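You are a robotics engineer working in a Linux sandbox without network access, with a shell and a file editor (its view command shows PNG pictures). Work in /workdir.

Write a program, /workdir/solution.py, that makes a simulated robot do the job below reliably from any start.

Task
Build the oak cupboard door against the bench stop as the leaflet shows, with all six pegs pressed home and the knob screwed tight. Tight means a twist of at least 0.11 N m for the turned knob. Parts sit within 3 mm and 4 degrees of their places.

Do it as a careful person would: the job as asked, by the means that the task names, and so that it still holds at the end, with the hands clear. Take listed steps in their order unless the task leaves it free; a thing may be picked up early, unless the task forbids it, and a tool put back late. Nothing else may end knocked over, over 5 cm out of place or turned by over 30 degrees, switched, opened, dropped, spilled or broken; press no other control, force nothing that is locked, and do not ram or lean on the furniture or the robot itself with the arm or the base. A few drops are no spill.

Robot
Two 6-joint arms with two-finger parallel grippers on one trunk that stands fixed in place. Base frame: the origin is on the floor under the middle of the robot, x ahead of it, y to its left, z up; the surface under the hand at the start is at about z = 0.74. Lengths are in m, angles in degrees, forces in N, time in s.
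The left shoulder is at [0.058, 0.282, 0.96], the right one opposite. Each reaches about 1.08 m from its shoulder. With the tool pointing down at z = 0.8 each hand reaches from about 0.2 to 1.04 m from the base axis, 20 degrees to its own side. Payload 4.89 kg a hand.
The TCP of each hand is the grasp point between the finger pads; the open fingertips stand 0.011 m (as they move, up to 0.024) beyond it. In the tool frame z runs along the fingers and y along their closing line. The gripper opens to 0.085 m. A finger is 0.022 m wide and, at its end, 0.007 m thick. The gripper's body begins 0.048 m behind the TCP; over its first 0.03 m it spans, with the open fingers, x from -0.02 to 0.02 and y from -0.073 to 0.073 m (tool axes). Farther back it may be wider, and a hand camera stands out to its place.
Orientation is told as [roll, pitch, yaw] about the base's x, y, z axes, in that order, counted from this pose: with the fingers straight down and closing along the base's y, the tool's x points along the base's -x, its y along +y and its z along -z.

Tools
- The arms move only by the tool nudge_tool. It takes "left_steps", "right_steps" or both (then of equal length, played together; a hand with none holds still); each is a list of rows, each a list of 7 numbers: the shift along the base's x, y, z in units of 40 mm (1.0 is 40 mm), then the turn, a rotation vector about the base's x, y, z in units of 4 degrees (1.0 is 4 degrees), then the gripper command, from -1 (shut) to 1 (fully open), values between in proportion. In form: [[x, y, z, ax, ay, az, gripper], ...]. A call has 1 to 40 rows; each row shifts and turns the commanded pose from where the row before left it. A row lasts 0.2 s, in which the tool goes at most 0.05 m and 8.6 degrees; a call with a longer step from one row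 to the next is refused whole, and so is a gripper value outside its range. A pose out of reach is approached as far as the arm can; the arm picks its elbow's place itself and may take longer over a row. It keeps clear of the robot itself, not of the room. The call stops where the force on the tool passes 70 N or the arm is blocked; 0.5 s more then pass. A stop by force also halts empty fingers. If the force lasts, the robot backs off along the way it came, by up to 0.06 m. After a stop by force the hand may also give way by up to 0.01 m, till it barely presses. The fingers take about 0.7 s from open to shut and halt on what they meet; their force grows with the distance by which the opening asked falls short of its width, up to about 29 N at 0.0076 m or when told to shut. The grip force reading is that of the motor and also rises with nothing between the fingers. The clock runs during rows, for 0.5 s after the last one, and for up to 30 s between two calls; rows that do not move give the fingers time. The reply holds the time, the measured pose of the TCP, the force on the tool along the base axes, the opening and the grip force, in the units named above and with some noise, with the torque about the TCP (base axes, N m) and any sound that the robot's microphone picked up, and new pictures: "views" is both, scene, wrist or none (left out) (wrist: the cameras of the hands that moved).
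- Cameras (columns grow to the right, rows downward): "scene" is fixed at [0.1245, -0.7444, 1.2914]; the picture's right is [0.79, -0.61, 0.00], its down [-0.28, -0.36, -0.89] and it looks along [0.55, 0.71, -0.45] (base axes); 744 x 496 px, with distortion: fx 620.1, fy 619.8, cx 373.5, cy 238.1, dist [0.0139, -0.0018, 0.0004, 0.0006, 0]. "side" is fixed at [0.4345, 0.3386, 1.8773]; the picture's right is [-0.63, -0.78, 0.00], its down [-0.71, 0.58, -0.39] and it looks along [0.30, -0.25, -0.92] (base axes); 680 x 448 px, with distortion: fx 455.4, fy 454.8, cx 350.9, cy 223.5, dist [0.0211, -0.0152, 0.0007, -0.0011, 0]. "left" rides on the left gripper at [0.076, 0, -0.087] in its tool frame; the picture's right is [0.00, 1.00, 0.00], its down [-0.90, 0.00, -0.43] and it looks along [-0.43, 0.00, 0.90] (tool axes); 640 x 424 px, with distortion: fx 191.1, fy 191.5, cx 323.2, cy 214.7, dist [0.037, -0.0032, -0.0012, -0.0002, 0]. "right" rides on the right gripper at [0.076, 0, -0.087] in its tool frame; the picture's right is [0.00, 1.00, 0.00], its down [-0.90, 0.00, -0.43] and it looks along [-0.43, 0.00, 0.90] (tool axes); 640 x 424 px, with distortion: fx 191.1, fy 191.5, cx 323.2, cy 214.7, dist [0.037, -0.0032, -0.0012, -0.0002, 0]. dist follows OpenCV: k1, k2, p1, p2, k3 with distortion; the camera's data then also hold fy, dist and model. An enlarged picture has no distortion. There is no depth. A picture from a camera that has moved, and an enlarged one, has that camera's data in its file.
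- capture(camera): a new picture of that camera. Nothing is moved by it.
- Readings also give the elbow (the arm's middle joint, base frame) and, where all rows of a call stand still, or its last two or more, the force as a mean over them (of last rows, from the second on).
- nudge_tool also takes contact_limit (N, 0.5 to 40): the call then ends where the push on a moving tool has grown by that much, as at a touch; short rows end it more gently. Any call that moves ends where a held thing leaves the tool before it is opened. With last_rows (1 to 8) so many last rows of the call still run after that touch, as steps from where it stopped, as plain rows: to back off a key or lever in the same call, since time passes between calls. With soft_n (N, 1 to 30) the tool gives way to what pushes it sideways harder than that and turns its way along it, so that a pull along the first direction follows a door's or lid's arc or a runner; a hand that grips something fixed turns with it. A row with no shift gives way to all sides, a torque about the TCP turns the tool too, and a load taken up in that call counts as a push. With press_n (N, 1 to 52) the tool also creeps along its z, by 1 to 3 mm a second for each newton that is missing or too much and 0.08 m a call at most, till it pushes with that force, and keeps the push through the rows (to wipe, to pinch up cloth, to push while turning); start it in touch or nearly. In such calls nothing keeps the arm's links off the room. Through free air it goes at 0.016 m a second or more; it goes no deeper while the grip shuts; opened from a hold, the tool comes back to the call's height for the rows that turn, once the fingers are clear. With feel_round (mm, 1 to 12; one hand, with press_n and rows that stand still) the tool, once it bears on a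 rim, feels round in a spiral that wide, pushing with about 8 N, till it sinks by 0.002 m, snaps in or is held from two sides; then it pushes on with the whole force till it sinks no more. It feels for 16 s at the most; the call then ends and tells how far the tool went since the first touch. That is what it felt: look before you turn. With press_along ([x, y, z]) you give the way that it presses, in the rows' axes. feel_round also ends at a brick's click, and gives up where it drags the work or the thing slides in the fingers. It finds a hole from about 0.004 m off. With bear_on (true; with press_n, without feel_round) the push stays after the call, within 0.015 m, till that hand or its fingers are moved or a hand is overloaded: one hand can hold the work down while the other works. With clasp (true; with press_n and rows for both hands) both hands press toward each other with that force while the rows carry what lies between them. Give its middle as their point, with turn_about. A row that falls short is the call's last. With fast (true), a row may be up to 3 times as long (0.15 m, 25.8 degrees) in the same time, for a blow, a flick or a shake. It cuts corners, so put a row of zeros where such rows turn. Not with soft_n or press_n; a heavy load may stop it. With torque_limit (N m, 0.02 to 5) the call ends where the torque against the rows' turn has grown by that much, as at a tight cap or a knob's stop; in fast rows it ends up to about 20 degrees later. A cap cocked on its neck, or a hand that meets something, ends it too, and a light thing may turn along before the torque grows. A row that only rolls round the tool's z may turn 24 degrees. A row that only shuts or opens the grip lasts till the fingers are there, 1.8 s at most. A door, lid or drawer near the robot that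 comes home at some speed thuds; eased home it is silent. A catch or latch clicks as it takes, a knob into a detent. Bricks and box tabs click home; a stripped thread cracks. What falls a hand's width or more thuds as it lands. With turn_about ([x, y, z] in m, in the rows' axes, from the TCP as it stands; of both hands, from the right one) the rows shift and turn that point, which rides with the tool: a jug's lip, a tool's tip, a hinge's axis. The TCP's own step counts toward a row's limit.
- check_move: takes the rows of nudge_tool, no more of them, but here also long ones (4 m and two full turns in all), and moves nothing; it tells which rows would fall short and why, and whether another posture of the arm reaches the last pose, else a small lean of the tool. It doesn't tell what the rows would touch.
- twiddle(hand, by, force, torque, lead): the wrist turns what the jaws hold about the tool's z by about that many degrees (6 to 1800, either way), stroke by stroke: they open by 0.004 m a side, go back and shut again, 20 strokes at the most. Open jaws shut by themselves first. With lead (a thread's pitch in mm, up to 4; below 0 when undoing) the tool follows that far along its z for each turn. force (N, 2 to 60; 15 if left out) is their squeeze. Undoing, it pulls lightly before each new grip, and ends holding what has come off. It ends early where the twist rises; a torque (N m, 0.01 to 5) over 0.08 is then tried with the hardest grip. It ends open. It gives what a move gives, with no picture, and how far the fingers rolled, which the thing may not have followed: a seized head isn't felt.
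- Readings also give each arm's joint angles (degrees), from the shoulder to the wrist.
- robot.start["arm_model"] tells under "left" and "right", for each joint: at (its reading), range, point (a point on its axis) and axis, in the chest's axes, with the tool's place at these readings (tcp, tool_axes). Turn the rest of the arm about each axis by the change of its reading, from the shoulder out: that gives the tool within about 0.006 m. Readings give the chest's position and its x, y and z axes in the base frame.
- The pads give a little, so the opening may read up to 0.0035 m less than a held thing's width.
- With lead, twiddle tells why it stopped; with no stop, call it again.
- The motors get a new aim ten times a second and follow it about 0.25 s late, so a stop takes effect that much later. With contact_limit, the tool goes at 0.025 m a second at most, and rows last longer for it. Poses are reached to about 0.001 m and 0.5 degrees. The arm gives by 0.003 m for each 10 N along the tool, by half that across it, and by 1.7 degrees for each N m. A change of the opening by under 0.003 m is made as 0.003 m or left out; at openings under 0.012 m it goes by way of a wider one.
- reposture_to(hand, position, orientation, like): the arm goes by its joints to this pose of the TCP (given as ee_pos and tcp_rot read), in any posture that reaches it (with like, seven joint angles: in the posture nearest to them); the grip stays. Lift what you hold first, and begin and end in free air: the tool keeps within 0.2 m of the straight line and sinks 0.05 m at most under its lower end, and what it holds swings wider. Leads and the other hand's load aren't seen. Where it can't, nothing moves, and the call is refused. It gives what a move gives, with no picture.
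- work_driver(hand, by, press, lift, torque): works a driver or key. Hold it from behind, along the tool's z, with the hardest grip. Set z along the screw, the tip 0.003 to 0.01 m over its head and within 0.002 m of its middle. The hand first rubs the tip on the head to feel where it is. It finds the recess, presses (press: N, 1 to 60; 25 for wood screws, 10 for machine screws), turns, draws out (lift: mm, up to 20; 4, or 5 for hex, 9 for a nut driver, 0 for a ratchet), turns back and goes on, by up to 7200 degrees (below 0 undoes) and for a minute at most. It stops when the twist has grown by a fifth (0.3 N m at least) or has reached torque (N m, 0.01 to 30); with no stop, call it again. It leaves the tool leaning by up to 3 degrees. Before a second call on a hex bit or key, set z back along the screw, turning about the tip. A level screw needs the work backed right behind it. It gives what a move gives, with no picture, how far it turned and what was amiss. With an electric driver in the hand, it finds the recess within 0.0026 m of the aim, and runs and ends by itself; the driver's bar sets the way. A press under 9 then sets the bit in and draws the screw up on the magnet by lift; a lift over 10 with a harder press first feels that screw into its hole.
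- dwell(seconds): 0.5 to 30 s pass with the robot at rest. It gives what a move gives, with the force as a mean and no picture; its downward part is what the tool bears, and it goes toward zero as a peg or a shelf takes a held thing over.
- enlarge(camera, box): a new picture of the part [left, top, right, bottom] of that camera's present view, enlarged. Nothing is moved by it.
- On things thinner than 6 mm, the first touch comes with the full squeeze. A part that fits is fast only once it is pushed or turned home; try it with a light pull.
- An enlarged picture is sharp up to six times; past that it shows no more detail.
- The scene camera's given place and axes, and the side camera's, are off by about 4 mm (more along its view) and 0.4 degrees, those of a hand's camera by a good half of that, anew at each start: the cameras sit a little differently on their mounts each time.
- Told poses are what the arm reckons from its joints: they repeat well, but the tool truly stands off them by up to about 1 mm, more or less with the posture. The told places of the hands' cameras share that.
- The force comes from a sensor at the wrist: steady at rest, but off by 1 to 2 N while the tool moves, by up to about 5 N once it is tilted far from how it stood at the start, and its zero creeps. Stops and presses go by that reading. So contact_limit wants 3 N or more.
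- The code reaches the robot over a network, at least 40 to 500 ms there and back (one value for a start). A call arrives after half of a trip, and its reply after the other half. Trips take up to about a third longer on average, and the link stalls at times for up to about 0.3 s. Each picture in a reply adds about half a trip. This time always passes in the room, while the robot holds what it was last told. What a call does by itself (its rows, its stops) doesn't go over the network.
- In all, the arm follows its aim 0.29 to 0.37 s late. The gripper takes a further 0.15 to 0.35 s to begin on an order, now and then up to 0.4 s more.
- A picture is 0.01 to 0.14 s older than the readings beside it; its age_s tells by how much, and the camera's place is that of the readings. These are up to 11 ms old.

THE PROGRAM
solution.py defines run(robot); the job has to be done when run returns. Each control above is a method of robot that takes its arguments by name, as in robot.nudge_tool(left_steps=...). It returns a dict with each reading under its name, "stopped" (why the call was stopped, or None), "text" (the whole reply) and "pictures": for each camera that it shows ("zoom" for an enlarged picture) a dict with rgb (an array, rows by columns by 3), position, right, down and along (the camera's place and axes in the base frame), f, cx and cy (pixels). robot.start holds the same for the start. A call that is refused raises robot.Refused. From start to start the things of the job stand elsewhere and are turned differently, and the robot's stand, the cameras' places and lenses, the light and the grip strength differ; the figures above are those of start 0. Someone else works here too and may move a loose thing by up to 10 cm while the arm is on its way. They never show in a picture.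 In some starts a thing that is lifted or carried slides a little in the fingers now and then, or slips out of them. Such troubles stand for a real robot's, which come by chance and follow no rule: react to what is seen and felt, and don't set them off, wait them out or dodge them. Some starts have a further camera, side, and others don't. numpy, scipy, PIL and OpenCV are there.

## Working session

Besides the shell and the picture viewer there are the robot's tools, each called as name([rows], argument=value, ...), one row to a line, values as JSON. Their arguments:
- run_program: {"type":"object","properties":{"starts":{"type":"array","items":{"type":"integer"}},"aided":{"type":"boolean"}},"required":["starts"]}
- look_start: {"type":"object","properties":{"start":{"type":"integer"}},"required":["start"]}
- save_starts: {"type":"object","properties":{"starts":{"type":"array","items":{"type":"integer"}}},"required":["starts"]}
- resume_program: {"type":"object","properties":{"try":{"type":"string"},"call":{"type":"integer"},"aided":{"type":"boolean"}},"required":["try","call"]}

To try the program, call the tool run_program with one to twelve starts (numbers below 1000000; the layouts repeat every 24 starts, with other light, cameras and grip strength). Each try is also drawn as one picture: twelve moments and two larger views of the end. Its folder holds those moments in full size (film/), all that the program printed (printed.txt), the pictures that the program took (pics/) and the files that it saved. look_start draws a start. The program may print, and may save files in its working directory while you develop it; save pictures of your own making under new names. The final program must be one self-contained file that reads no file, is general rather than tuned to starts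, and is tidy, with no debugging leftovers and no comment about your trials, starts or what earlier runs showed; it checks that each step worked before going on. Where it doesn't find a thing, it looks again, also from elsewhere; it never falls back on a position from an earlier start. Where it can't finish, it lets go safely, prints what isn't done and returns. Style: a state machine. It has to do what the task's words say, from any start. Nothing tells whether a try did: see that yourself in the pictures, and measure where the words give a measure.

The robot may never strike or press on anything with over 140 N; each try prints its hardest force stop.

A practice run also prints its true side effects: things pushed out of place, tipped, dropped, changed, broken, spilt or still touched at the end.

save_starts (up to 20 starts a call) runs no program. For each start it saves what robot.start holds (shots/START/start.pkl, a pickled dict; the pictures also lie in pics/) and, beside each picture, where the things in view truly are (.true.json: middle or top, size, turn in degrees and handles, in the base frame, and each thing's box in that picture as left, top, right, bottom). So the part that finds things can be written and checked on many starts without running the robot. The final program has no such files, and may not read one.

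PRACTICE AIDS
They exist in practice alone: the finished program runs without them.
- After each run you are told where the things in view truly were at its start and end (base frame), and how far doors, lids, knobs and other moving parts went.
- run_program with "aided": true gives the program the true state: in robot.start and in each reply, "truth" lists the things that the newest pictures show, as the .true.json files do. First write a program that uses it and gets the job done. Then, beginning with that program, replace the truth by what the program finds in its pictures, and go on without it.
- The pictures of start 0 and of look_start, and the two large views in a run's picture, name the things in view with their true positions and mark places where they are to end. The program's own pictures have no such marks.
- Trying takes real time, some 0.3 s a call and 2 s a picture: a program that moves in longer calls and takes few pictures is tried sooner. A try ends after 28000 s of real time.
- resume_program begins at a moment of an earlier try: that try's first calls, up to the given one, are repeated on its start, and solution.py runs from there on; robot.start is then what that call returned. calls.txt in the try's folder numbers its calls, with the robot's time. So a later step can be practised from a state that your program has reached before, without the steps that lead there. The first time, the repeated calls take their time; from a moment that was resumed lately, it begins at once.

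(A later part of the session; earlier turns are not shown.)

```bash
cd /workdir/dev; cat e_plan.py
```

```text
# ------------------------------------------------------------------ planning
HOVER = 0.045               # how far over a grip the hand stops to look
DOOR_DEEP = 0.225           # the room in front of the hinge stile that the work needs
MAKESHIFT = 2.0             # the cost of a grip that will only do for laying a part aside

Grip = collections.namedtuple("Grip", "hand part held aim width gap cost")
Carry = collections.namedtuple("Carry", "grip goal aim cost")
Choice = collections.namedtuple("Choice", "hand aim cost")
Shove = collections.namedtuple("Shove", "hand aim end cost")


@functools.lru_cache(maxsize=None)
def gripper(gap):
    """Points all over the fingers, and over the rest of the gripper, in the tool frame."""
    tip, half, inner = finger_tip(gap), FINGER_WIDE / 2, gap / 2
    finger = np.r_[cloud((-half, inner, tip - 0.004), (half, inner + FINGER_THICK, tip), 0.006),
                   cloud((-half, inner, tip - 0.037), (half, inner + 0.0135, tip - 0.004), 0.007)]
    link = np.concatenate([
        cloud((-x, y - 0.02, z), (x, y, z), 0.011)
        for x, y, z in np.linspace((0.013, inner + 0.0135, tip - 0.037), (0.02, 0.073, -0.065), 6)])
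    body = [cloud(low, high, 0.018) for low, high in (
        ((-0.02, -0.073, -0.1), (0.02, 0.073, -0.065)), ((-0.04, -0.04, -0.2), (0.04, 0.04, -0.1)),
        ((-0.055, -0.02, -0.125), (-0.035, 0.02, -0.085)), ((0.06, -0.016, -0.118), (0.098, 0.016, -0.084)))]
    return np.r_[finger, finger * (1, -1, 1)], np.concatenate([link, link * (1, -1, 1), *body])


def oak_grips(part):
    """Tool poses across an oak part, with the width gripped and what speaks against each."""
    shape, best = part.shape, {"rail": 0.0, "board": 0.024, "stile": 0.035}[part.kind]
    offsets = {"rail": (0, -0.035, 0.035), "board": (0.024, 0, -0.024), "stile": (0.035, -0.035)}[part.kind]
    depths = (0.018, 0.011) if part.askew else (0.018,)
    for ahead, flip, tilt, depth in itertools.product(offsets, (0, 180), (0, 15, 30, -15), depths):
        point = ahead * heading(flip) + (shape.height - depth + 0.011 * abs(heading(tilt)[1])) * UP
        local = Aim.placing((0, 0, finger_tip(shape.width)), point, flip, tilt)
        yield part.pose @ local.pose, shape.width, abs(ahead - best) + 0.005 * abs(tilt) + 10 * (0.018 - depth)


def turned_grips(part):
    """Tool poses on a peg or the knob, with the width gripped and what speaks against each."""
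    shape, axis, knob = part.shape, part.pose[:3, 0], part.kind == "knob"
    if abs(axis[2]) > 0.8:
        tip = (0, 0, finger_tip(shape.width) - (0.008 if knob else 0.004))
        for yaw, tilt in itertools.product(range(0, 360, 20), (0, 20, 35, 45)):
            rise = 0.002 * (tilt > 20)
            yield Aim.placing(tip, part.centre + rise * UP, yaw, tilt).pose, shape.width, 0.005 * tilt
        return
    floor = part.centre[2] - min(shape.width / 2 - 0.001, 0.011)
    for flip, tilt in itertools.product((0, 180), (-45, -20, 0, 20, 45)):
        yaw = bearing(axis) + flip
        towards_foot = tilt * (1 if flip == 0 else -1) > 0
        back = 0.0035 if towards_foot and abs(tilt) == 45 and not knob else 0.0
        point = np.r_[(part.centre - back * axis)[:2], floor] - 0.006 * np.sign(tilt) * heading(yaw) * (not back)
        aim = Aim.touching(point, shape.width, yaw, tilt)
        yield aim.pose, shape.width, 0.02 * (tilt > 0) + 0.001 * abs(tilt)
        for roll in (-8, 8, -14, 14):
            rolled = Aim.of(part.pose @ frame(axes=turn((roll, 0, 0))) @ inverse(part.pose) @ aim.pose, yaw)
            rise = (shape.width / 2 + 0.01) * abs(heading(roll)[1])
            yield rolled.raised(rise).pose, shape.width, MAKESHIFT + 0.04 * abs(roll) + 0.001 * abs(tilt)
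        for shift in (0.007, 0.012) if tilt == 0 else ():
            yield aim.moved(-shift * axis).pose, shape.width, MAKESHIFT + 20 * shift
    if not knob:
        middle = part.centre + axis * (shape.crown + shape.foot) / 2
        for flip, tilt, aside in itertools.product((90, -90), (0, 20, 45), (0, -0.007, 0.007)):
            yaw, width = bearing(axis) + flip, shape.foot - shape.crown
            point = np.r_[middle[:2], floor] + (aside - 0.005 * np.sign(tilt)) * heading(yaw)
            if tilt < 45 or not aside:
                yield Aim.touching(point, width, yaw, tilt).pose, width, MAKESHIFT + 0.2 + 0.002 * tilt + 20 * abs(aside)


def cheapest(options, surcharge):
    """The option whose cost and surcharge are least together; None if all are endless."""
    best = None
    for option in sorted(options, key=lambda o: o.cost):
        if option.cost >= (best.cost if best else math.inf):
            break
        cost = option.cost + surcharge(option)
        if cost < (best.cost if best else math.inf):
            best = option._replace(cost=cost)
    return best


class Planner:
    """Chooses hands, grips, places and routes that the arms reach without touching anything."""

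    def __init__(self, scene, hands):
        self.scene, self.hands = scene, hands
        self.failed = []                    # aims that led to trouble, to be tried last

    def room(self, hand, aim, gap, blocks, load=None):
        """How near the hand, and what it holds, comes to the blocks, the bench or the leaflet."""
        fingers, body = (apply(aim.pose, points) for points in gripper(round(gap, 3)))
        points = np.r_[fingers, body] if load is None else np.r_[fingers, body, apply(aim.pose, load)]
        leaflet, joints, low = self.scene.leaflet, hand.joints(aim), points[points[:, 2] < BENCH + 0.08]
        rooms = [leaflet.distance(points).min() - 0.008, leaflet.distance(joints).min() - 0.07,
                 body[:, 2].min() - BENCH - 0.005, joints[:, 2].min() - BENCH - 0.1]
        if len(low):
            rooms += [block.distance(low).min() for block in blocks
                      if length(block.pose[:3, 3] - aim.point) < length(block.half) + 0.2]
        return min(rooms)

    def tightness(self, hand, aim, gap, blocks):
        """A cost for little room at an aim and above it; endless where the hand does not fit."""
        room = self.room(hand, aim, gap, blocks)
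        if room < 0.0015 or self.room(hand, aim.raised(HOVER), gap, blocks) < 0.003:
            return math.inf
        return 40 * max(0.0, 0.007 - room)

    def strain(self, hand, aim):
        """A cost for an aim near the arm's limits or near an earlier failure; endless out of reach."""
        slack = min(hand.slack(aim), hand.slack(aim.raised(HOVER + 0.01)))
        if slack < 0 or abs(aim.tilt) > 58:
            return math.inf
        return 4 * max(0.0, 0.025 - slack) + sum(
            0.25 for other, failed in self.failed if other is hand and failed.near(aim, 0.015, 12))

    def effort(self, hand, aim, start):
        """A cost for getting from the start to the aim."""
        if start.near(aim, 0.015, 8):
            return self.strain(hand, aim) - 0.1
        return self.strain(hand, aim) + 0.2 * length(aim.point - start.point) + 3e-4 * abs(aim.yaw - start.yaw)

    def choose(self, options, gap, *without):
        """The best hand and aim among (tool pose, cost) options."""
        blocks, choices = self.scene.blocks(*without), []
        for hand in self.hands:
            start = hand.aim
            for pose, cost in options:
                aim = hand.aim_for(pose)
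                choices.append(Choice(hand, aim, cost + self.effort(hand, aim, start)))
        best = cheapest(choices, lambda c: self.tightness(c.hand, c.aim, gap, blocks))
        return best[:2] if best else (None, None)

    def viewpoint(self, eye, target, yaw=None, hands=None):
        """A hand and an aim with the camera at the eye, the target in view, and best with that yaw."""
        options = []
        for angles in itertools.product((yaw or 0) + np.arange(0, 360, 30), (0, -25, 20)):
            aim = Aim.placing(CAMERA_ON_TOOL[:3, 3], eye, *angles)
            x, y, z = unit(target - eye) @ aim.axes
            if -0.5 * z < x < 0.3 * z and abs(y) < z:
                off_yaw = 0 if yaw is None else abs(wrap(aim.yaw - yaw, 180))
                options.append((aim.pose, 0.004 * off_yaw + 0.002 * abs(aim.tilt)))
        planner = Planner(self.scene, hands or self.hands)
        planner.failed = self.failed
        return planner.choose(options, FULL_GAP)

    def grips(self, part):
        """All the grips on the part that fit, the best first."""
        blocks, grips = self.scene.blocks(part), []
        options = list(oak_grips(part) if isinstance(part.shape, Oak) else turned_grips(part))
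        for hand in self.hands:
            start = hand.aim
            for pose, width, cost in options:
                aim = hand.aim_for(pose)
                cost += self.effort(hand, aim, start)
                for spare in (0.011, 0.006) if cost < math.inf else ():
                    tightness = self.tightness(hand, aim, width + spare, blocks)
                    if tightness < math.inf:
                        grips.append(Grip(hand, part, inverse(pose) @ part.pose, aim, width, width + spare,
                                          cost + tightness + 20 * (0.011 - spare)))
        return sorted(grips, key=lambda grip: grip.cost)

    def carry(self, grips, goals, suits=None):
        """The best way to bring a part by one of the grips to one of the goals."""
        options = []
        for grip, goal in itertools.product(grips, goals):
            aim = grip.hand.aim_for(goal @ inverse(grip.held))
            if abs(aim.lean) < 25 + 20 * (goal[2, 2] < 0.9 and grip.part.askew) and (not suits or suits(grip, aim)):
                cost = self.effort(grip.hand, aim, grip.aim) + 0.3 * length(aim.point - grip.aim.point)
                options.append(Carry(grip, goal, aim, grip.cost + cost + 0.003 * abs(aim.lean)))
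        blocks = self.scene.blocks(grips[0].part) if grips else []
        return cheapest(options, lambda c: self.tightness(c.grip.hand, c.aim, c.grip.gap, blocks))

    def free_places(self, part, attitudes):
        """Poses in which the part may be laid aside with room all round it, the handiest first."""
        scene, door = self.scene, self.scene.door
        taken = (scene.heights(part) > 0).astype(np.uint8)
        paint(taken, cells(apply(door, cloud((0.02 - DOOR_DEEP, -0.17, 0), (0, 0.17, 0), math.inf))), 1)
        paint(taken, cells(scene.leaflet.corners), 1)
        edge = scene.from_edge(GRID) + (0.012 if isinstance(part.shape, Oak) else -0.04)
        free = np.minimum(CELL * ndimage.distance_transform_edt(taken == 0), edge).astype(np.float32)
        spots, found = GRID[::10, ::10][free[::10, ::10] > 0.03], []
        detour = length(spots - part.centre[:2]) + 0.7 * length(spots - apply(door, (-0.2, 0, 0))[:2])
        detour += 3 * np.maximum(np.min([length(spots - hand.base[:2]) for hand in self.hands], 0) - 0.75, 0)
        for axes in attitudes:
            points = part.shape.points @ axes.T
            room = sample(free, cells(spots[:, None] + points[None, :, :2])).min(1)
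            found += [(cost + 8 * max(0.045 - r, 0), frame((*spot, BENCH - points[:, 2].min()), axes))
                      for spot, cost, r in zip(spots, detour, room) if r > 0.026]
        return [pose for _, pose in sorted(found, key=lambda pair: pair[0])]

    def lay_aside(self, part, grips, useful=lambda: True):
        """A carry to a free place, if possible to one where the part is then useful."""
        home, tipped, first = part.pose, part.shape in ON_EDGE.values(), None
        attitude = turn((0, 90 * (part.kind == "knob" and home[2, 0] < 0.5), 0)) @ turn((40 * tipped, 0, 0))
        poses = self.free_places(part, [turn((0, 0, yaw)) @ attitude for yaw in range(0, 360, 45)]) if grips else []
        for start in range(0, min(len(poses), 1600), 32):
            carry = self.carry(grips[:40], poses[start:start + 32])
            if carry:
                first, part.pose = first or carry, carry.goal
                good = tipped or useful()
                part.pose = home
                if good:
                    return carry
        return first

    def shove(self, part):
        """A stroke of the shut fingertips that takes the part away from its neighbours."""
        blocks, others, points, options = self.scene.blocks(), self.scene.blocks(part), part.points, []
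        start = np.r_[points.mean(0)[:2], points[:, 2].min() + 0.002]
        for way in range(0, 360, 15):
            ahead = heading(way)
            rooms = [min(block.distance(points + far * ahead).min() for block in others)
                     for far in (0, 0.01, 0.02, 0.035)]
            if min(rooms) < min(rooms[0], 0.003) - 0.001 or self.scene.from_edge(start + 0.1 * ahead) < 0:
                continue
            behind = start - (((start - points) @ ahead).max() + 0.015) * ahead
            for hand, aside, (yaw, tilt) in itertools.product(
                    self.hands, (0, -0.007, 0.007), ((0, 0), (180, 0), (90, 0), (-90, 0), (90, 35), (-90, 35))):
                aim = hand.aim_for(Aim.touching(behind + aside * heading(way + 90), 0.0, way + yaw, tilt).pose)
                end = aim.moved(0.045 * ahead)
                options.append(Shove(hand, aim, end, self.strain(hand, aim) + self.strain(hand, end)
                                     + 20 * max(0.025 - rooms[-1], 0) + 10 * abs(aside) + 0.002 * tilt))
        return cheapest(options, lambda s: self.tightness(s.hand, s.aim, 0.0, blocks) + sum(
            self.tightness(s.hand, s.aim.towards(s.end, share), 0.0, others) / 3 for share in (1 / 3, 2 / 3, 1)))

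    def route(self, hand, goal, gap, part=None, held=None):
        """Aims from where the hand is to the goal: up, over all in the way, and down. A load
        goes over bare bench where it can, so that it lands well if it slips."""
        start, scene = hand.aim, self.scene
        blocks, load = scene.blocks(part), None if part is None else apply(held, part.shape.points)
        shell = np.concatenate([*gripper(round(gap, 3)), *([] if part is None else [load])])

        def lifted(aim, height):
            return aim.raised(max(BENCH + height - apply(aim.pose, shell)[:, 2].min(), 0))

        def clear(a, b):
            count = math.ceil(max(length(b.point - a.point) / 0.015, length(b.angles - a.angles) / 6, 1))
            between = [a.towards(b, k / count) for k in range(count + 1)]
            return (all(hand.slack(aim) > -0.002 for aim in between)
                    and all(self.room(hand, aim, gap, blocks, load) > 0.0025 for aim in between))

        vias = np.r_[[(start.point[:2] + goal.point[:2]) / 2], GRID[60:340:20, 150:-150:20].reshape(-1, 2)]
        legs = [np.linspace(end.point[:2], vias, 20, axis=1) for end in (start, goal)]
        risk = np.zeros(GRID.shape[:2], np.float32)
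        if part is not None:
            risk += (scene.heights(part) > 0) + 2.0 * (scene.from_edge(GRID) < 0.03)
            paint(risk, cells(apply(scene.door, cloud((0.03, -0.2, 0), (0.2, 0.2, 0), math.inf))), 3)
            risk = cv2.blur(risk, (25, 25))
        costs = sum(length(leg[:, -1] - leg[:, 0]) * (1 + 5 * sample(risk, cells(leg)).mean(1)) for leg in legs)
        costs[0] -= 0.03
        for k in np.argsort(costs)[:80]:
            for height in (0.055, 0.1) if part is None else (0.034, 0.05, 0.08):
                up, down = lifted(start, height), lifted(goal, height)
                before, after = (length(end.point[:2] - vias[k]) for end in (start, goal))
                via = up.towards(down, before / (before + after + 1e-9))
                via = lifted(Aim((*vias[k], via.point[2]), *via.angles), height)
                path = [up, down] if k == 0 else [up, via, down]
                if all(clear(a, b) for a, b in zip(path, path[1:])):
                    return [*path, goal] if down.point[2] > goal.point[2] + 1e-6 else path
        raise Trouble(f"no free route for the {hand.name} hand")
```

```bash
cd /workdir/dev; cat f_skills.py
```

```text
# ------------------------------------------------------------------ what the hands do
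class Eyes:
    """Getting about, and looking."""

    def __init__(self, robot, scene, planner):
        self.robot, self.scene, self.planner, self.hands = robot, scene, planner, planner.hands
        self.holding = None                 # the grip, while a hand holds a part
        self.last_aim = None                # the hand and the aim of the latest errand

    def go(self, hand, aim, gap=FULL_GAP):
        """Parks the other hand and takes this one, with what it holds, to the aim."""
        self.park(*(other for other in self.hands if other is not hand))
        if self.holding:
            grip = self.holding
            hand.travel(self.planner.route(hand, aim, grip.width, grip.part, grip.held), 0.0)
        else:
            hand.travel(self.planner.route(hand, aim, gap), gap)

    def park(self, *hands):
        for hand in hands:
            if not hand.aim.near(hand.parking, 0.03, 10):
                hand.travel(self.planner.route(hand, hand.parking, min(hand.opening, FULL_GAP)), FULL_GAP)

    def move_both(self, aims):
        rows = [hand.rows([aim], 0.22) for hand, aim in zip(self.hands, aims)]
        rows = [r + hand.still(max(map(len, rows)) + 2 - len(r)) for hand, r in zip(self.hands, rows)]
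        reply = self.robot.nudge_tool(left_steps=rows[0], right_steps=rows[1], views="none")
        if any([hand.note(reply, r) for hand, r in zip(self.hands, rows)]):
            raise Trouble(reply["stopped"])

    def survey(self, shift):
        """Pictures of the whole bench from above the leaflet's height; the shift varies the viewpoints."""
        rows, views = [(0.6, 1.0, 0), (0.77, 1.0, 0), (0.89, 1.04, 12)], []
        for hand in self.hands:
            hand.opening = FULL_GAP
        for ys, order in (((0.14, -0.45), rows), ((0.45, -0.14), rows[::-1])):
            for x, z, tilt in order:
                self.move_both([Aim((x - abs(shift) / 2, y + shift, z), 0, tilt) for y in ys])
                views += [hand.enlarge((140, 0, 500, 238)) for hand in self.hands]
        self.move_both([hand.parking for hand in self.hands])
        return Survey(self.scene, views)

    def view_from(self, eyes, target, yaw=None, hands=None):
        """Takes a camera to the first of the eyes that it can reach; gives its hand, or None."""
        for eye in eyes:
            hand, aim = self.planner.viewpoint(eye, target, yaw, hands)
            if hand:
                self.last_aim = hand, aim
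                self.go(hand, aim)
                return hand
        return None

    def view_door(self, x, y, hands=None):
        """A picture of the door from above a point of it."""
        target = apply(self.scene.door, (x, y, THICK))
        eyes = [target + (-back, 0, 0.2) for back in (0, 0.03, 0.06, 0.1, 0.15)]
        hand = self.view_from(eyes, target, yaw_of(self.scene.door), hands)
        if not hand:
            raise Trouble("no hand gets over the door")
        return hand.look(apply(self.scene.door, cloud((min(x, 0) - 0.1, -0.16, 0), (0.05, 0.16, THICK), math.inf)))

    def calibrate(self, hand, stile):
        """Views the stile with the wrist turned and tilted in several ways."""
        aims, blocks = [], self.scene.blocks()
        for way in range(0, 360, 90):
            stations = [(0.17, 0, 0.11), (0.25, -25, 0.06), (0.18, 20, 0.17)]
            for height, tilt, back in stations[:2] if way % 180 else stations:
                eye = apply(stile.pose, (-back * heading(way)[0], 0, height))
                aim = hand.aim_for(Aim.placing(CAMERA_ON_TOOL[:3, 3], eye, yaw_of(stile.pose) + way, tilt).pose)
                if hand.slack(aim) > 0 and self.planner.room(hand, aim, FULL_GAP, blocks) > 0.01:
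                    aims.append(aim)
        views = []
        for aim in sorted(aims, key=lambda a: round(a.yaw)):
            self.go(hand, aim)
            views.append(hand.look_at(stile))
        hand.mount, hand.offset = np.zeros(6), np.zeros(3)
        fits = [(calibrate(hand, views, stile.shape, stile.pose @ flat(0, 0, flip, 0)), hand.mount)
                for flip in (0, 180) if len(views) >= 4]
        fit, hand.mount = max(fits, key=lambda pair: pair[0].share("hole"), default=(None, np.zeros(6)))
        if not fit or min(fit.share("hole"), fit.share("left", "right")) < 0.6:
            hand.mount = np.zeros(6)
            raise Trouble(f"the {hand.name} camera could not be calibrated")
        hand.offset[2] = BENCH - fit.pose[2, 3]
        stile.pose = flat(*fit.pose[:2, 3], yaw_of(fit.pose))

    def locate_hinge(self, hand):
        """Where this hand sees the hinge stile."""
        hinge = self.scene.hinge
        fit = Fit([self.view_door(WIDTH / 2, 0.04 * hand.side, [hand])], hinge.shape, hinge.pose, 0.008)
        if fit.share() < 0.45:
            raise Trouble("the hinge stile is not where it was")
        return fit.pose

    def measure(self, hand, part):
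        """Corrects the part's pose by a close look."""
        view = hand.look_at(part)
        fit = Fit([view], part.shown, part.pose, 0.006, part.freedom)
        redness = np.median(sample(view.redness, view.project(apply(fit.pose, part.shown.core))[None]))
        marks = max(map(fit.share, ("front", "back", "hole", "head")))
        if redness < part.shape.least_redness or min(fit.share(), marks) < (0.45 if part.askew else 0.55):
            raise Trouble(f"the {part.kind} is not where it was")
        part.pose = fit.pose

    def sees_groove(self, rail, side):
        """Whether that side of the rail has a groove: going down its face, a dark slot is
        followed by a lit lip. None if no camera gets a view of it."""
        eyes = [apply(rail.pose, (along, side * out, up))
                for out, up in ((0.13, 0.175), (0.11, 0.19), (0.17, 0.22)) for along in (0, -0.06, 0.06)]
        hand = self.view_from(eyes, apply(rail.pose, (0, 0, THICK)))
        if not hand:
            return None
        view = hand.look_at(rail)
        if Fit([view], rail.shape, rail.pose, 0.004).share() < 0.4:
            raise Trouble("the rail is not where it was")
        along, height = np.meshgrid(np.arange(-0.05, 0.05, 0.001), np.arange(0.03, -0.008, -0.0005))
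        face = apply(rail.pose, np.dstack([along, np.full_like(along, side * WIDTH / 2), height]))
        profile = np.median(sample(view.red, view.project(face)), 1)
        top = np.argmax(profile[:32] - profile[3:35]) + 2
        profile = profile[top + 8:top + 34]
        darkest = np.minimum.accumulate(profile)
        return bool(((profile - darkest) / (profile + darkest + 10)).max() > 0.12)

    def inspect(self, part, seat):
        """Measures the door from above, and counts the part as fitted if it lies in its seat."""
        scene = self.scene
        view = self.view_door(seat[0] - 0.025 * (part.kind == "rail"), 0.4 * seat[1])
        scene.refit([view])
        hidden_ends = part.kind == "board"
        fit = Fit([view], scene.uncovered(part), part.pose, 0.004,
                  (0.01, 0.01 * (not hidden_ends), 0, 0, 0, 5), scene.door[:3, :3])
        x, y, yaw = scene.in_door(fit.pose)
        if max(fit.share("left"), fit.share("right")) < 0.5:
            raise Trouble(f"the {part.kind} was not seen in the door")
        part.pose = fit.pose
        if abs(x - seat[0]) > 0.0017 or abs(y - seat[1]) > 0.003 + 0.003 * hidden_ends or abs(wrap(yaw - seat[2])) > 2.5:
            raise Trouble(f"the {part.kind} is not home")
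        part.fitted = True


class Hands(Eyes):
    """Handling the parts; each skill raises Trouble when its check fails."""

    def reach(self, grip):
        """Brings the open fingers round the part, after a closer look at it."""
        hand, part = grip.hand, grip.part
        self.last_aim = hand, grip.aim
        there = hand.aim.near(grip.aim, 0.008, 6) and hand.opening > grip.width + 0.005
        if not there:
            self.go(hand, grip.aim.raised(HOVER), grip.gap)
        self.measure(hand, part)
        aim = Aim.of(part.pose @ inverse(grip.held), grip.aim.yaw)
        if not aim.near(grip.aim, 0.012, 10):
            raise Trouble(f"the {part.kind} has moved")
        on_floor = part.kind == "peg" and abs(part.pose[2, 0]) < 0.8
        path = [aim.raised(HOVER - 0.01)] * (not there) + [aim.raised(-0.003 * on_floor)]
        touched = hand.feel(*path, limit=4)
        short = hand.aim.point[2] - aim.point[2]
        if touched and short > (0.007 if part.askew else 0.003):
            raise Trouble(f"something is in the way of the fingers at the {part.kind}")
        if on_floor:
            rise = (short + 0.001) * touched
            part.pose = frame(rise * UP) @ part.pose
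            hand.move(aim.raised(rise), still=2)

    def take(self, grip):
        """Grips the part; gives the grip as it turned out."""
        hand, part = grip.hand, grip.part
        self.reach(grip)
        hand.set_gap(0.0)
        if abs(hand.gap - grip.width) > 0.003:
            hand.set_gap(grip.gap)
            raise Trouble(f"the fingers missed the {part.kind}")
        x, _, z = apply(inverse(hand.pose), part.centre)
        self.holding = grip._replace(held=frame((x, grip.held[1, 3], z), grip.held[:3, :3]))
        return self.holding

    def release(self):
        grip, self.holding = self.holding, None
        grip.part.pose = grip.hand.pose @ grip.held
        grip.hand.set_gap(grip.gap)

    def fetch(self, carry, hover):
        """Takes the part to a little above its goal; gives the aim that brings it there."""
        grip = self.take(carry.grip)
        aim = Aim.of(carry.goal @ inverse(grip.held), carry.aim.yaw)
        self.go(grip.hand, aim.raised(hover))
        self.last_aim = grip.hand, aim
        if grip.hand.gap < grip.width - 0.006:
            raise Trouble(f"the {grip.part.kind} has slipped out")
        return aim

    def lay(self, carry):
        """Lays the part on the bench."""
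        hand, part = carry.grip.hand, carry.grip.part
        aim = self.fetch(carry, 0.03)
        if not hand.feel(aim.raised(-0.004), limit=4):
            hand.feel(aim.raised(-0.02), limit=4)
        if hand.aim.point[2] - aim.point[2] > 0.01:
            raise Trouble(f"the {part.kind} did not come down on the bench")
        self.release()
        if part.shape in ON_EDGE.values():
            hand.set_gap(0.04)
            raise Trouble(f"the {part.kind} was tipped onto its face and has to be looked for")
        part.pose = frame((*part.centre[:2], carry.goal[2, 3]), carry.goal[:3, :3])
        self.measure(hand, part)

    def shove(self, part, stroke):
        """Pushes a part into the open; where it ends has to be seen anew."""
        self.last_aim = stroke.hand, stroke.aim
        self.go(stroke.hand, stroke.aim.raised(0.03), 0.0)
        if not stroke.hand.feel(stroke.aim, limit=4):
            stroke.hand.feel(stroke.end, limit=6)
            stroke.hand.move(stroke.hand.aim.towards(stroke.aim, 0.15), speed=0.05)
            part.pose = frame((stroke.end.point - stroke.aim.point) * 0.9) @ part.pose
        raise Trouble(f"the {part.kind} was pushed aside and has to be looked for")

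    def let_go(self):
        """Puts down what is held, on free bench if it is in the air, and parks both hands."""
        grip = self.holding
        if grip and grip.hand.gap > 0.006:
            hand, part = grip.hand, grip.part
            part.pose = hand.pose @ grip.held
            height = part.points[:, 2].min() - BENCH
            if height > 0.003:
                blocks = self.scene.blocks(part)
                aims = (hand.aim.moved((*(pose[:2, 3] - part.centre[:2]), -height))
                        for pose in self.planner.free_places(part, [part.pose[:3, :3]]))
                aim = next((a for a in aims if self.planner.strain(hand, a) < 1
                            and self.planner.tightness(hand, a, grip.gap, blocks) < 1), None)
                if aim:
                    self.go(hand, aim.raised(0.03))
                hand.feel(hand.aim.raised(-0.1), limit=4)
            self.release()
        self.holding = None
        self.park(*self.hands)

    def slide(self, part, seat, entry, end):
        """Slides the part along its lane to x = end, feeling for the opening that it meets at x = entry."""
        scene, (_, y, yaw) = self.scene, seat
        grips = [grip for grip in self.planner.grips(part) if part.kind == "rail" or abs(grip.aim.tilt) < 5]
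        carry = self.planner.carry(grips, [scene.on_door(end, y, yaw)])
        if not carry:
            raise Trouble(f"no hand can slide the {part.kind}")
        grip = self.take(carry.grip)
        hand, x = grip.hand, scene.in_door(part.pose)[0]

        def aim(depth, aside):
            return Aim.of(scene.on_door(depth, y + aside, yaw) @ inverse(grip.held), carry.aim.yaw).raised(0.0003)

        for aside in (0, 0.0015, -0.0015, 0.003, -0.003):
            if x < entry + 0.005:
                hand.move(aim(min(x, entry - 0.004), aside), speed=0.04, still=2)
            hand.feel(aim(end + 0.004 * (end == seat[0]), aside), limit=10)
            x = scene.in_door(hand.pose @ grip.held)[0]
            if x > entry + 0.005:
                break
        self.release()
        part.pose = flat(*part.centre[:2], yaw_of(part.pose))
        if x <= entry + 0.005:
            raise Trouble(f"the {part.kind} does not enter")

    def push(self, part, seat, gap):
        """Pushes the part towards the stop with the edges of both fingers, until it bears."""
        scene, x = self.scene, self.scene.in_door(part.pose)[0]
        edge, travel = (-FINGER_WIDE / 2, 0, finger_tip(gap)), seat[0] - x
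        options = [(Aim.placing(edge, apply(scene.door, (seat[0] - WIDTH / 2, seat[1], 0.004 + 0.022 * heading(tilt)[1])),
                                yaw_of(scene.door), tilt).pose, 0.004 * tilt) for tilt in (0, 15, 25)]
        hand, home = self.planner.choose(options, gap, part)
        if not hand:
            raise Trouble(f"no hand can push the {part.kind}")
        self.last_aim, ahead = (hand, home), scene.door[:3, 0]
        behind = home.moved(-(travel + 0.007) * ahead)
        self.go(hand, behind.raised(0.03), gap)
        if hand.feel(behind, limit=4):
            raise Trouble(f"something is in the way behind the {part.kind}")
        for force in (12, 30):
            hand.feel(home.moved(0.0012 * force * ahead), limit=force)
            short = (home.point - hand.aim.point) @ ahead
            if short < 0.0012:
                break
        part.pose = frame((travel - short) * ahead) @ part.pose
        hand.move(hand.aim.moved(-0.004 * ahead), speed=0.05, still=0)

    def straighten(self, rail, y):
        """Pinches a pegged rail's free tenon, which brings it to y."""
        point, yaw = apply(self.scene.door, (-RAIL_BODY - 0.018, y, 0.003)), yaw_of(self.scene.door)
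        hand, aim = self.planner.choose([(Aim.touching(point, TENON_WIDE, yaw, 0).pose, 0)], 0.036, rail)
        if not hand:
            raise Trouble("no hand can straighten the rail")
        self.go(hand, aim.raised(0.03), 0.036)
        if hand.feel(aim, limit=4):
            raise Trouble("something is in the way at the tenon")
        hand.set_gap(0.0)
        hand.set_gap(0.036)

    def hover_over(self, carry, stile, height, most_turn):
        """Brings a peg or the knob over its goal on the stile; gives the aim for that goal. The
        arm's errors change with its posture, so both are measured from the very posture of the work."""
        aim = self.fetch(carry, height)
        hand, part = self.holding.hand, self.holding.part
        part.pose = hand.pose @ self.holding.held
        view, axes = hand.look_at(part), hand.pose[:3, :3]
        fits = [Fit([view], IN_HAND[part.kind], nudged(part.pose, np.array([0, 0, 0, 0, twist, 0]), axes),
                    0.005, IN_FINGERS, axes) for twist in (0, 10, -10)]
        held = max(fits, key=lambda fit: fit.share() + 0.08 * (fit is fits[0]))
        slid = np.subtract(*(apply(pose, (part.shape.foot, 0, 0)) for pose in (held.pose, part.pose)))
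        turned = math.degrees(math.acos(min(held.pose[:3, 0] @ part.pose[:3, 0], 1)))
        if held.share() < 0.6 or turned > most_turn or length(slid) > 0.007:
            raise Trouble(f"the {part.kind} has slid in the fingers")
        if length(slid[:2]) < 0.0025:       # less than one picture can tell
            slid[:2] = 0
        seen = Fit([hand.look_at(stile)], stile.shape, stile.pose, 0.004, (0.003, 0.003, 0.002, 0, 0, 0.5))
        if seen.share() < 0.45:
            raise Trouble("the stile is not where it was")
        goal = carry.goal[:3, 3]
        error = apply(seen.pose @ inverse(stile.pose), goal) - goal
        self.holding = self.holding._replace(held=inverse(hand.pose) @ frame(slid - error) @ part.pose)
        return aim.moved(error - slid)

    @staticmethod
    def find_way_in(hand, aim, enough, step):
        """Lowers a held thing to the aim, and then round it, until it gets within enough of its height."""
        for along, across in ((0, 0), (1, 0), (-1, 0), (0, 1), (0, -1), (2, 0), (-2, 0),
                              (1, 1), (-1, -1), (1, -1), (-1, 1), (3, 0), (-3, 0)):
            shifted = aim.moved(step * (along * heading(aim.yaw) + across * heading(aim.yaw + 90)))
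            hand.move(shifted.raised(0.009), speed=0.05, still=2)
            hand.feel(shifted, limit=4)
            if hand.aim.point[2] - aim.point[2] < enough:
                return shifted
        raise Trouble("the way in was not found")

    def stand_peg(self, carry, stile, depth):
        """Stands a peg in its hole, that deep."""
        hand = carry.grip.hand
        aim = self.hover_over(carry, stile, depth + 0.012, 9)
        aim = self.find_way_in(hand, aim.raised(depth - 0.006), 0.0025, 0.002).raised(0.006 - depth)
        hand.feel(aim, limit=18)
        if hand.aim.point[2] - aim.point[2] > depth - 0.008:
            raise Trouble("the peg is blocked in its hole")
        self.release()

    def touch_crown(self, part, point):
        """Lowers the shut fingertips onto a peg or the knob, whose crown belongs at the point."""
        options = [(Aim.touching(point, 0.0, yaw, tilt).pose, 0.01 * tilt)
                   for yaw in range(0, 360, 20) for tilt in (0, 15, 30)]
        hand, home = self.planner.choose(options, 0.0, part)
        if not hand:
            raise Trouble(f"no hand gets over the {part.kind}")
        self.last_aim = hand, home
        self.go(hand, home.raised(0.028), 0.0)
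        if not hand.feel(home.raised(-0.007), limit=4) or hand.aim.point[2] - home.point[2] > 0.017:
            raise Trouble(f"the {part.kind} does not stand in its place")
        return hand, home

    def press_peg(self, peg, hole):
        """Presses the peg home; its snap and the height of its crown tell that it is."""
        hand, home = self.touch_crown(peg, (*hole[:2], PEG_HOME))
        for beyond in (0.009, 0.014, 0.018):    # the arm gives, so this sets the force
            hand.move(home.raised(-beyond), speed=0.012, still=2)
            proud, snapped = hand.aim.point[2] - home.point[2], hand.heard_snap
            if snapped:
                break
        hand.move(home.raised(0.035), speed=0.1)
        peg.pose = upright((*hole[:2], PEG_HOME + proud + peg.shape.crown))
        if abs(proud) > (0.003 if snapped else 0.0016):
            raise Trouble("the peg does not go home")
        peg.fitted = True

    def start_knob(self, carry, stile):
        """Sets the knob on its stud and gives it a first turn."""
        hand, knob = carry.grip.hand, carry.grip.part
        aim = self.hover_over(carry, stile, 0.02, 5)
        self.find_way_in(hand, aim.raised(0.003), 0.0044, 0.0015)
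        pressed = hand.aim.raised(-0.002)
        try:
            hand.play(hand.rows([pressed, Aim(pressed.point, pressed.yaw - FIRST_TURN)], 0.1), torque_limit=0.15)
        finally:                            # once it may be on its thread, it must not be carried off
            self.release()
        knob.pose = upright(knob.centre)

    def tighten(self, knob):
        """Screws the knob on for some turns; tells whether it has become tight."""
        grips = [grip for grip in self.planner.grips(knob) if abs(grip.aim.tilt) < 1]
        if not grips:
            raise Trouble("no hand gets at the knob")
        hand = grips[0].hand
        self.reach(grips[0])
        reply = self.robot.twiddle(hand=hand.name, by=1800, force=15, torque=0.18, lead=1000 * THREAD_LEAD)
        stopped = hand.note(reply)
        hand.opening = hand.gap
        knob.pose = upright(knob.centre - THREAD_LEAD * reply.get("fingers rolled", 0) / 360 * UP)
        if stopped and "torque asked for" not in stopped:
            raise Trouble(stopped)
        return bool(stopped)

    def check_knob_down(self, knob, seat):
        """Feels the knob's height, since a thread that binds halfway is hard to turn as well."""
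        hand, home = self.touch_crown(knob, (*knob.centre[:2], seat[2] - knob.shape.crown))
        proud = hand.aim.point[2] - home.point[2]
        hand.move(home.raised(0.035), speed=0.1)
        knob.pose = upright((*knob.centre[:2], seat[2] + proud))
        if proud > 0.0025:
            raise Trouble("the knob binds before it is down")
        knob.fitted = True
```

```bash
cd /workdir/dev; cat g_job.py; cat devlog.py; cat ed.py
```

```text
# ------------------------------------------------------------------ the job
class State(enum.Enum):
    SURVEY = "mapping the bench"
    CALIBRATE = "calibrating the cameras"
    MAP = "finding the parts"
    RAILS = "the rails in the hinge stile"
    HINGE_PEGS = "the pegs in the hinge stile"
    BOARDS = "the boards in their grooves"
    CLOSING_STILE = "the closing stile on the rails"
    CLOSING_PEGS = "the pegs in the closing stile"
    KNOB = "the knob screwed tight"
    SQUARE_UP = "the door against the stop"
    RECOVER = "letting go"
    GIVE_UP = "giving up"
    DONE = "done"


STEPS = [State.RAILS, State.HINGE_PEGS, State.BOARDS, State.CLOSING_STILE,
         State.CLOSING_PEGS, State.KNOB, State.SQUARE_UP]
LANES = (0.0, PITCH, -PITCH)
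STILE_SEAT = (-RAIL_BODY - WIDTH / 2, 0.0, 90.0)
MOST_ACTIONS, MOST_TROUBLES, MOST_TROUBLES_IN_A_ROW = 250, 30, 8


class Job:
    """The state machine. A step's state does one action, chosen by where the parts lie, and
    names the next state; so a step can be taken up again from whatever a mishap leaves."""

    def __init__(self, robot):
        readings = dict(robot.start)
        self.refused, self.scene = robot.Refused, Scene()
        self.planner = Planner(self.scene, [Hand(robot, readings, name) for name in ("left", "right")])
        self.hands = Hands(robot, self.scene, self.planner)
        self.step, self.pictures, self.lost_at = STEPS[0], None, None
        self.troubles = self.in_a_row = self.fruitless_looks = self.pinches = 0
        self.progress = 0

    def run(self):
        state = State.SURVEY
        for _ in range(MOST_ACTIONS):
            if state in (State.DONE, State.GIVE_UP):
                break
            if state in STEPS:
                self.step = state
            try:
                state = getattr(self, state.name.lower())()
            except (Trouble, self.refused) as trouble:
                print(f"{state.value}: {trouble}")
                state = self.after_trouble()
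        if state is State.DONE:
            print("The door is built.")
        else:
            self.give_up()

    def after_trouble(self):
        fitted = sum(part.fitted for part in self.scene.parts)
        self.in_a_row = 1 if fitted > self.progress else self.in_a_row + 1
        self.troubles, self.progress = self.troubles + 1, max(fitted, self.progress)
        if self.hands.last_aim:
            self.planner.failed.append(self.hands.last_aim)
        if self.hands.holding:
            self.lost_at = self.hands.holding.hand.aim.point
        self.hands.last_aim = None
        return State.GIVE_UP if self.troubles > MOST_TROUBLES or self.in_a_row > MOST_TROUBLES_IN_A_ROW else State.RECOVER

    def recover(self):
        if self.scene.sheet is not None:
            self.hands.let_go()
        return State.SURVEY

    def give_up(self):
        try:
            self.recover()
        except (Trouble, self.refused):
            for hand in self.planner.hands:
                hand.withdraw()
        print("Not done:", "; ".join(step.value for step in STEPS[STEPS.index(self.step):]))

    # -------------------------------------------------------------- seeing
    def survey(self):
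        self.pictures = self.hands.survey((0, 0.06, -0.06)[(self.in_a_row // 2 + self.fruitless_looks) % 3])
        return State.CALIBRATE if self.scene.stop is None else State.MAP

    def calibrate(self):
        """Calibrates both cameras on the closing stile, and makes both hands agree on the hinge stile."""
        scene, (first, second) = self.scene, self.planner.hands
        self.pictures.find_fixtures()
        self.pictures.find_stiles()
        self.hands.calibrate(first, scene.loose("stile")[0])
        scene.hinge.pose = self.hands.locate_hinge(first)
        self.hands.calibrate(second, scene.loose("stile")[0])
        second.offset[:2] = (scene.hinge.pose - self.hands.locate_hinge(second))[:2, 3]
        scene.stop = scene.door
        self.pictures.find_fixtures()
        return State.MAP

    def map(self):
        self.pictures.find_all(self.lost_at)
        missing = self.scene.missing()
        if missing and self.fruitless_looks < 2:
            print("Looking again for:", ", ".join(missing))
            self.fruitless_looks += 1
            self.hands.let_go()
            return State.SURVEY
        self.fruitless_looks = 0
        return self.step

    # -------------------------------------------------------------- moving parts about
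    def lay_aside(self, part, useful=lambda: True):
        """Takes the part to a free place; if no grip fits, makes room round it."""
        carry = self.planner.lay_aside(part, self.planner.grips(part), useful)
        others = sorted((other for other in self.scene.loose() if other is not part), key=part.distance)
        for other in others[:3]:
            if not carry and part.distance(other) < 0.04:
                carry = self.planner.lay_aside(other, self.planner.grips(other))
        stroke = None if carry else self.planner.shove(part)
        if carry:
            self.hands.lay(carry)
        elif stroke:
            self.hands.shove(part, stroke)
        else:
            raise Trouble(f"no hand gets at the {part.kind}")

    def in_the_way(self, part, y, half_width):
        """The loose parts in a lane of the door, and those that lie askew anywhere."""
        lane = Block(self.scene.door, (-DOOR_DEEP, y - half_width, 0), (WIDTH, y + half_width, 0.1))
        return [other for other in self.scene.loose()
                if other is not part and (other.askew or lane.distance(other.points).min() < 0)]

    def best_carry(self, parts, goals, suits=None):
        """The best carry of one of the parts to one of the goals. If there is none, a part is
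        moved to where it is handier, and the step has to ask again."""
        if not parts:
            raise Trouble("a part for this step was not found")

        def plan(part):
            firm = [grip for grip in self.planner.grips(part) if grip.cost < MAKESHIFT]
            return self.planner.carry(firm, goals(part), suits)

        carry = min(filter(None, map(plan, parts)), key=lambda c: c.cost, default=None)
        if not carry:
            part = max(parts, key=lambda p: bool(self.planner.grips(p)))
            self.lay_aside(part, lambda: plan(part))
        return carry

    def line_up(self, seats, start, half_width):
        """Works towards having one of the parts in a clear lane before one of its seats
        (x, y, yaw in the door's frame). Gives that part and seat once it is so."""
        scene = self.scene
        if not seats:
            raise Trouble("a part for this step was not found")

        def lined_up(part, seat):
            x, y, yaw = scene.in_door(part.pose)
            return (not part.askew and start - 0.015 < x < seat[0] + 0.005
                    and abs(y - seat[1]) < 0.012 and abs(wrap(yaw - seat[2])) < 8)

        options = [(part, seat, self.in_the_way(part, seat[1], half_width)) for part, seat in seats]
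        part, seat, blockers = min(options, key=lambda o: (not lined_up(*o[:2]), len(o[2])))
        if blockers:
            self.lay_aside(max(blockers, key=lambda p: (p.points[:, 2].max() * p.askew, bool(self.planner.grips(p)))))
        elif lined_up(part, seat):
            return part, seat
        else:
            free = [(part, seat) for part, seat, blockers in options if not blockers]
            carry = self.best_carry(list(dict(free)),
                                    lambda p: [scene.on_door(start, *seat[1:]) for part, seat in free if part is p])
            if carry:
                self.hands.lay(carry)
        return None, None

    # -------------------------------------------------------------- the leaflet's steps
    def rails(self):
        scene = self.scene
        taken = [round(scene.in_door(rail.pose)[1] / PITCH) * PITCH for rail in scene.fitted("rail")]
        if len(taken) == len(LANES):
            return State.HINGE_PEGS
        for rail, side in itertools.product(scene.loose("rail"), (1, -1)):
            if side not in rail.grooves:
                seen = None if rail.askew else self.hands.sees_groove(rail, side)
                if seen is None:
                    self.lay_aside(rail)
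                    rail.grooves = {}
                else:
                    rail.grooves[side] = seen
                return State.RAILS
        # A groove has to face each neighbouring lane, and no other way.
        seats = [(rail, (-RAIL_BODY / 2, y, yaw)) for rail in scene.loose("rail")
                 for y in LANES if y not in taken for yaw, left in ((0, 1), (180, -1))
                 if (rail.grooves[left], rail.grooves[-left]) == (y <= 0, y >= 0)]
        if len({rail for rail, _ in seats}) < len(scene.loose("rail")) or (
                not scene.missing()["rail"] and len({seat[1] for _, seat in seats}) + len(taken) < len(LANES)):
            for rail in scene.loose("rail"):
                rail.grooves = {}
            raise Trouble("the grooves that were seen do not add up")
        rail, seat = self.line_up(seats, -0.11, 0.05)
        if rail:
            self.hands.slide(rail, seat, -RAIL_LEN / 2, seat[0])
            self.hands.inspect(rail, seat)
        return State.RAILS

    def peg(self, stile):
        """One action on the stile's pegs; tells whether all three are home."""
        scene, depth = self.scene, 0.013
        holes = [apply(stile.pose, (k * PITCH, HOLE_IN - WIDTH / 2, THICK)) for k in (0, 1, -1)]
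        holes = [hole for hole in holes if not any(peg.stands_at(hole) for peg in scene.fitted("peg"))]
        for peg, hole in itertools.product(scene.loose("peg"), holes):
            if peg.stands_at(hole):
                self.hands.press_peg(peg, hole)
                return False
        if holes:
            goals = [upright(holes[0] + (SHAPES["peg"].foot - depth) * UP, spin) for spin in range(0, 360, 20)]
            carry = self.best_carry(scene.loose("peg"), lambda peg: goals)
            if carry:
                self.hands.stand_peg(carry, stile, depth)
        return not holes

    def hinge_pegs(self):
        return State.BOARDS if self.peg(self.scene.hinge) else State.HINGE_PEGS

    def boards(self):
        scene = self.scene
        rails = sorted(scene.tenon_places())
        counts = [sum(scene.in_door(board.pose)[1] * side > 0 for board in scene.fitted("board")) for side in (-1, 1)]
        row = min(counts)
        if row == 3:
            return State.CLOSING_STILE
        seats = [(board, (-WIDTH * (row + 0.5), (rails[bay] + rails[bay + 1]) / 2, yaw))
                 for board in scene.loose("board") for bay in (0, 1) if counts[bay] == row for yaw in (90, -90)]
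        board, seat = self.line_up(seats, -0.175, 0.055)
        entry = -RAIL_BODY - WIDTH / 2
        if board and scene.in_door(board.pose)[0] < entry + 0.005:
            self.hands.slide(board, seat, entry, min(seat[0] - 0.024, -0.07))
        elif board:
            self.hands.push(board, seat, 0.03)
            self.hands.inspect(board, (seat[0], math.copysign(PITCH / 2, seat[1]), seat[2]))
        return State.BOARDS

    def closing_stile(self):
        scene = self.scene
        if len(scene.fitted("stile")) == 2:
            return State.CLOSING_PEGS
        errors = np.array([wrap(y, PITCH) for y in scene.tenon_places()])
        entry = WIDTH / -2 - (RAIL_LEN + RAIL_BODY) / 2
        stile, seat = self.line_up([(stile, (STILE_SEAT[0], (errors.min() + errors.max()) / 2, 90))
                                    for stile in scene.loose("stile")], -0.18, 0.155)
        if stile and scene.in_door(stile.pose)[0] > entry + 0.005:
            self.hands.push(stile, STILE_SEAT, FULL_GAP)
            self.hands.inspect(stile, STILE_SEAT)
        elif stile and np.ptp(errors) > 0.0016 and self.pinches < 3 + 2 * self.in_a_row:
            worst, self.pinches = np.argmax(np.abs(errors - np.median(errors))), self.pinches + 1
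            y = scene.tenon_places()[worst] - errors[worst] + np.median(errors)
            self.hands.straighten(scene.fitted("rail")[worst], y)
            scene.refit([self.hands.view_door(-0.1, 0)])
        elif stile:
            self.hands.slide(stile, seat, entry, entry + 0.009)
        return State.CLOSING_STILE

    @property
    def front_stile(self):
        return next(stile for stile in self.scene.fitted("stile") if stile is not self.scene.hinge)

    def closing_pegs(self):
        return State.KNOB if self.peg(self.front_stile) else State.CLOSING_PEGS

    def knob(self):
        seat = apply(self.front_stile.pose, (STUD_AT, 0, THICK + SHAPES["knob"].foot))
        if self.scene.fitted("knob"):
            return State.SQUARE_UP
        for knob in self.scene.loose("knob"):
            if knob.stands_at(seat):
                if self.hands.tighten(knob):
                    self.hands.check_knob_down(knob, seat)
                return State.KNOB

        def suits(grip, aim):
            return abs(aim.tilt) + abs(aim.lean) < 2 and grip.hand.slack(Aim(aim.point, aim.yaw - FIRST_TURN)) > 0

        goals = [upright(seat, spin) for spin in range(0, 360, 20)]
        carry = self.best_carry(self.scene.loose("knob"), lambda knob: goals, suits)
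        if carry:
            self.hands.start_knob(carry, self.front_stile)
        return State.KNOB

    def square_up(self):
        """Pushes the finished door against the stop, looks it over and takes the hands away."""
        scene, stile = self.scene, self.front_stile
        self.hands.push(stile, STILE_SEAT, 0.05)
        self.hands.inspect(stile, STILE_SEAT)
        x, y, yaw = scene.in_door(scene.stop)
        if x > 0.0015 or abs(y) > 0.0025 or abs(yaw) > 1:
            raise Trouble("the door does not lie against the stop")
        self.hands.let_go()
        return State.DONE


def run(robot):
    Job(robot).run()

# ---- dev only
import pickle as _pk, time as _tm, traceback as _tb, os as _os
class _Logged:
    def __init__(s, robot):
        s._r = robot; s.start = robot.start; s.Refused = robot.Refused; s.n = 0; s.f = open('trace.txt', 'w'); s.t0 = _tm.time()
    def __getattr__(s, name):
        fn = getattr(s._r, name)
        def call(**kw):
            t = _tm.time(); r = fn(**kw); s.n += 1
            o = {k: v for k, v in kw.items() if not k.endswith('_steps') and k != 'views'}
            line = f'#{s.n} {name} {o}'
            for h in ('left', 'right'):
                if h + '_steps' in kw or kw.get('hand') == h:
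                    if h + '_steps' in kw:
                        a = np.array(kw[h + '_steps']); line += f' {h[0].upper()} n{len(a)} d{np.round(a[:, :3].sum(0) * 40, 1).tolist()} g{a[-1, 6]:.2f}'
                    line += f" -> {r[h + '_ee_pos']} {r[h + '_tcp_rot']} F{r[h + '_wrist_force']} T{r[h + '_ft_torque']} gap {r[h + '_finger_gap']}"
            if 'time' in r: line += f" t={r['time']}"
            if r.get('stopped'): line += f" STOP {r['stopped']}"
            extra = [l for l in r['text'].split('\n') if not l.startswith(('time', 'left_', 'right_', 'chest', 'left joints', 'right joints', 'stopped in row')) and 'times; it has' not in l]
            if extra: line += ' || ' + ' / '.join(extra)
            s.f.write(line + f' ({_tm.time() - t:.1f}s)\n'); s.f.flush()
            return r
        return call
_run = run
_print = print
_L = [None]
def log(*a):
    _L[0].f.write('>> ' + ' '.join(str(x) for x in a) + '\n'); _L[0].f.flush()
def _show(p):
    return f'({p[0,3]*1000:.1f} {p[1,3]*1000:.1f} {(p[2,3]-BENCH)*1000:.1f} y{yaw_of(p):.1f} p{-math.degrees(math.asin(np.clip(p[2,0],-1,1))):.0f} r{math.degrees(math.asin(np.clip(p[2,1],-1,1))):.0f})'
def _hooks(job_box):
    global print
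    def print(*a):
        _print(*a); log('!!', *a)
    enlarge = Hand.enlarge
    def enl(h, part):
        v = enlarge(h, part); v.n = _L[0].n
        _pk.dump(dict(png=cv2.imencode('.jpg', v.rgb, [cv2.IMWRITE_JPEG_QUALITY, 98, cv2.IMWRITE_JPEG_SAMPLING_FACTOR, cv2.IMWRITE_JPEG_SAMPLING_FACTOR_444])[1], f=v.f, centre=v.centre, told=v.told, told_tool=v.told_tool, gap=v.gap, hand=h.name), open(f'v{v.n:04d}.pkl', 'wb'))
        return v
    Hand.enlarge = enl
    init = Fit.__init__; fits = []; quiet = [False]
    def fit(s, views, shape, pose, *a, **k):
        init(s, views, shape, pose, *a, **k)
        if not quiet[0]:
            kind = next((n for D in (SHAPES, IN_HAND, {'peg': PEG_HEAD}) for n, sh in D.items() if sh.points is shape.points), 'edge')
            fits.append((tuple(v.n for v in views), kind, pose, s.pose))
            log('fit', kind, 'v', views[0].n, _show(s.pose), 'd', np.round((s.pose - pose)[:3, 3] * 1000, 1).tolist(), ' '.join(f'{n[0]}{s.share(n):.2f}' for n in np.unique(s.names)))
    Fit.__init__ = fit
    find_all = Survey.find_all; weigh = Survey.weigh; accept = Survey.accept; sc = []
    def wg(s, part, *a, **k):
        quiet[0] = True
        r = weigh(s, part, *a, **k); quiet[0] = False; part.score = r; return r
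    Survey.weigh = wg
    def fa(s, lost):
        job_box[0].dump(f's{s.views[0].n:04d}'); t = _tm.time(); find_all(s, lost)
        log('found', f'{_tm.time()-t:.1f}s', ' '.join(f'{p.kind}{_show(p.pose)}{getattr(p,"score",0):.2f}' for p in s.scene.parts if not p.fitted), 'missing', dict(s.scene.missing()))
    Survey.find_all = fa
    def dump(job, name):
        sc = job.scene; shp = lambda p: None if p.shape is SHAPES[p.kind] else 'edge'
        _pk.dump(dict(parts=[(p.kind, p.pose, p.fitted, p.grooves, shp(p)) for p in sc.parts], stop=sc.stop, bench=sc.bench, sheet=sc.sheet, sheet_wide=sc.sheet_wide, lost_at=job.lost_at, step=job.step.name,
                      views=[v.n for v in job.pictures.views] if job.pictures else [], fits=fits,
                      hands={h.name: (h.mount, h.offset, h.bench_tint, h.bench_light, h.opening) for h in job.planner.hands}), open(name + '.pkl', 'wb'))
    Job.dump = dump
    for st in State:
        name = st.name.lower()
        if hasattr(Job, name):
            def wrapped(job, fn=getattr(Job, name), name=name):
                job_box[0] = job
                log('STATE', name, f'real {_tm.time() - _L[0].t0:.0f}')
                if job.scene.stop is not None: job.dump(f'j{_L[0].n:04d}')
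                if name == globals().get('STOP_AT') or (name == 'rails' and globals().get('STOP_AT') == 'grooves' and all(len(r.grooves) == 2 for r in job.scene.loose('rail'))): return State.DONE
                return fn(job)
            setattr(Job, name, wrapped)
    for name in ('reach', 'lay', 'stand_peg', 'start_knob'):
        def wr(s, x, *a, fn=getattr(Hands, name), name=name):
            g = x if name == 'reach' else x.grip
            log(name, g.part.kind, g.hand.name, _show(g.part.pose), 'aim', np.round(g.aim.angles).tolist(), f'gap {g.gap:.3f} cost {x.cost:.2f}', '' if name == 'reach' else f'to {_show(x.goal)} {np.round(x.aim.angles).tolist()}')
            return fn(s, x, *a)
        setattr(Hands, name, wr)
    sg = Eyes.sees_groove
    def sgr(s, rail, side):
        r = sg(s, rail, side); log('groove', _show(rail.pose), side, r); return r
    Eyes.sees_groove = sgr
def run(robot):
    _L[0] = _Logged(robot); box = [None]; _hooks(box)
    try:
        _run(_L[0])
    except Exception:
        log(_tb.format_exc()); raise
    finally:
        log(f'END real {_tm.time() - _L[0].t0:.0f}')
        if box[0]: box[0].dump('end')
def edit(p,*pairs):
    p='/workdir/dev/'+p; s=open(p).read()
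    for a,b in zip(pairs[::2],pairs[1::2]):
        assert s.count(a)==1,(s.count(a),a)
        s=s.replace(a,b)
    open(p,'w').write(s)
def between(p,a,b):
    s=open('/workdir/dev/'+p).read(); i=s.index(a); return s[i:s.index(b,i)] if b else s[i:]
```

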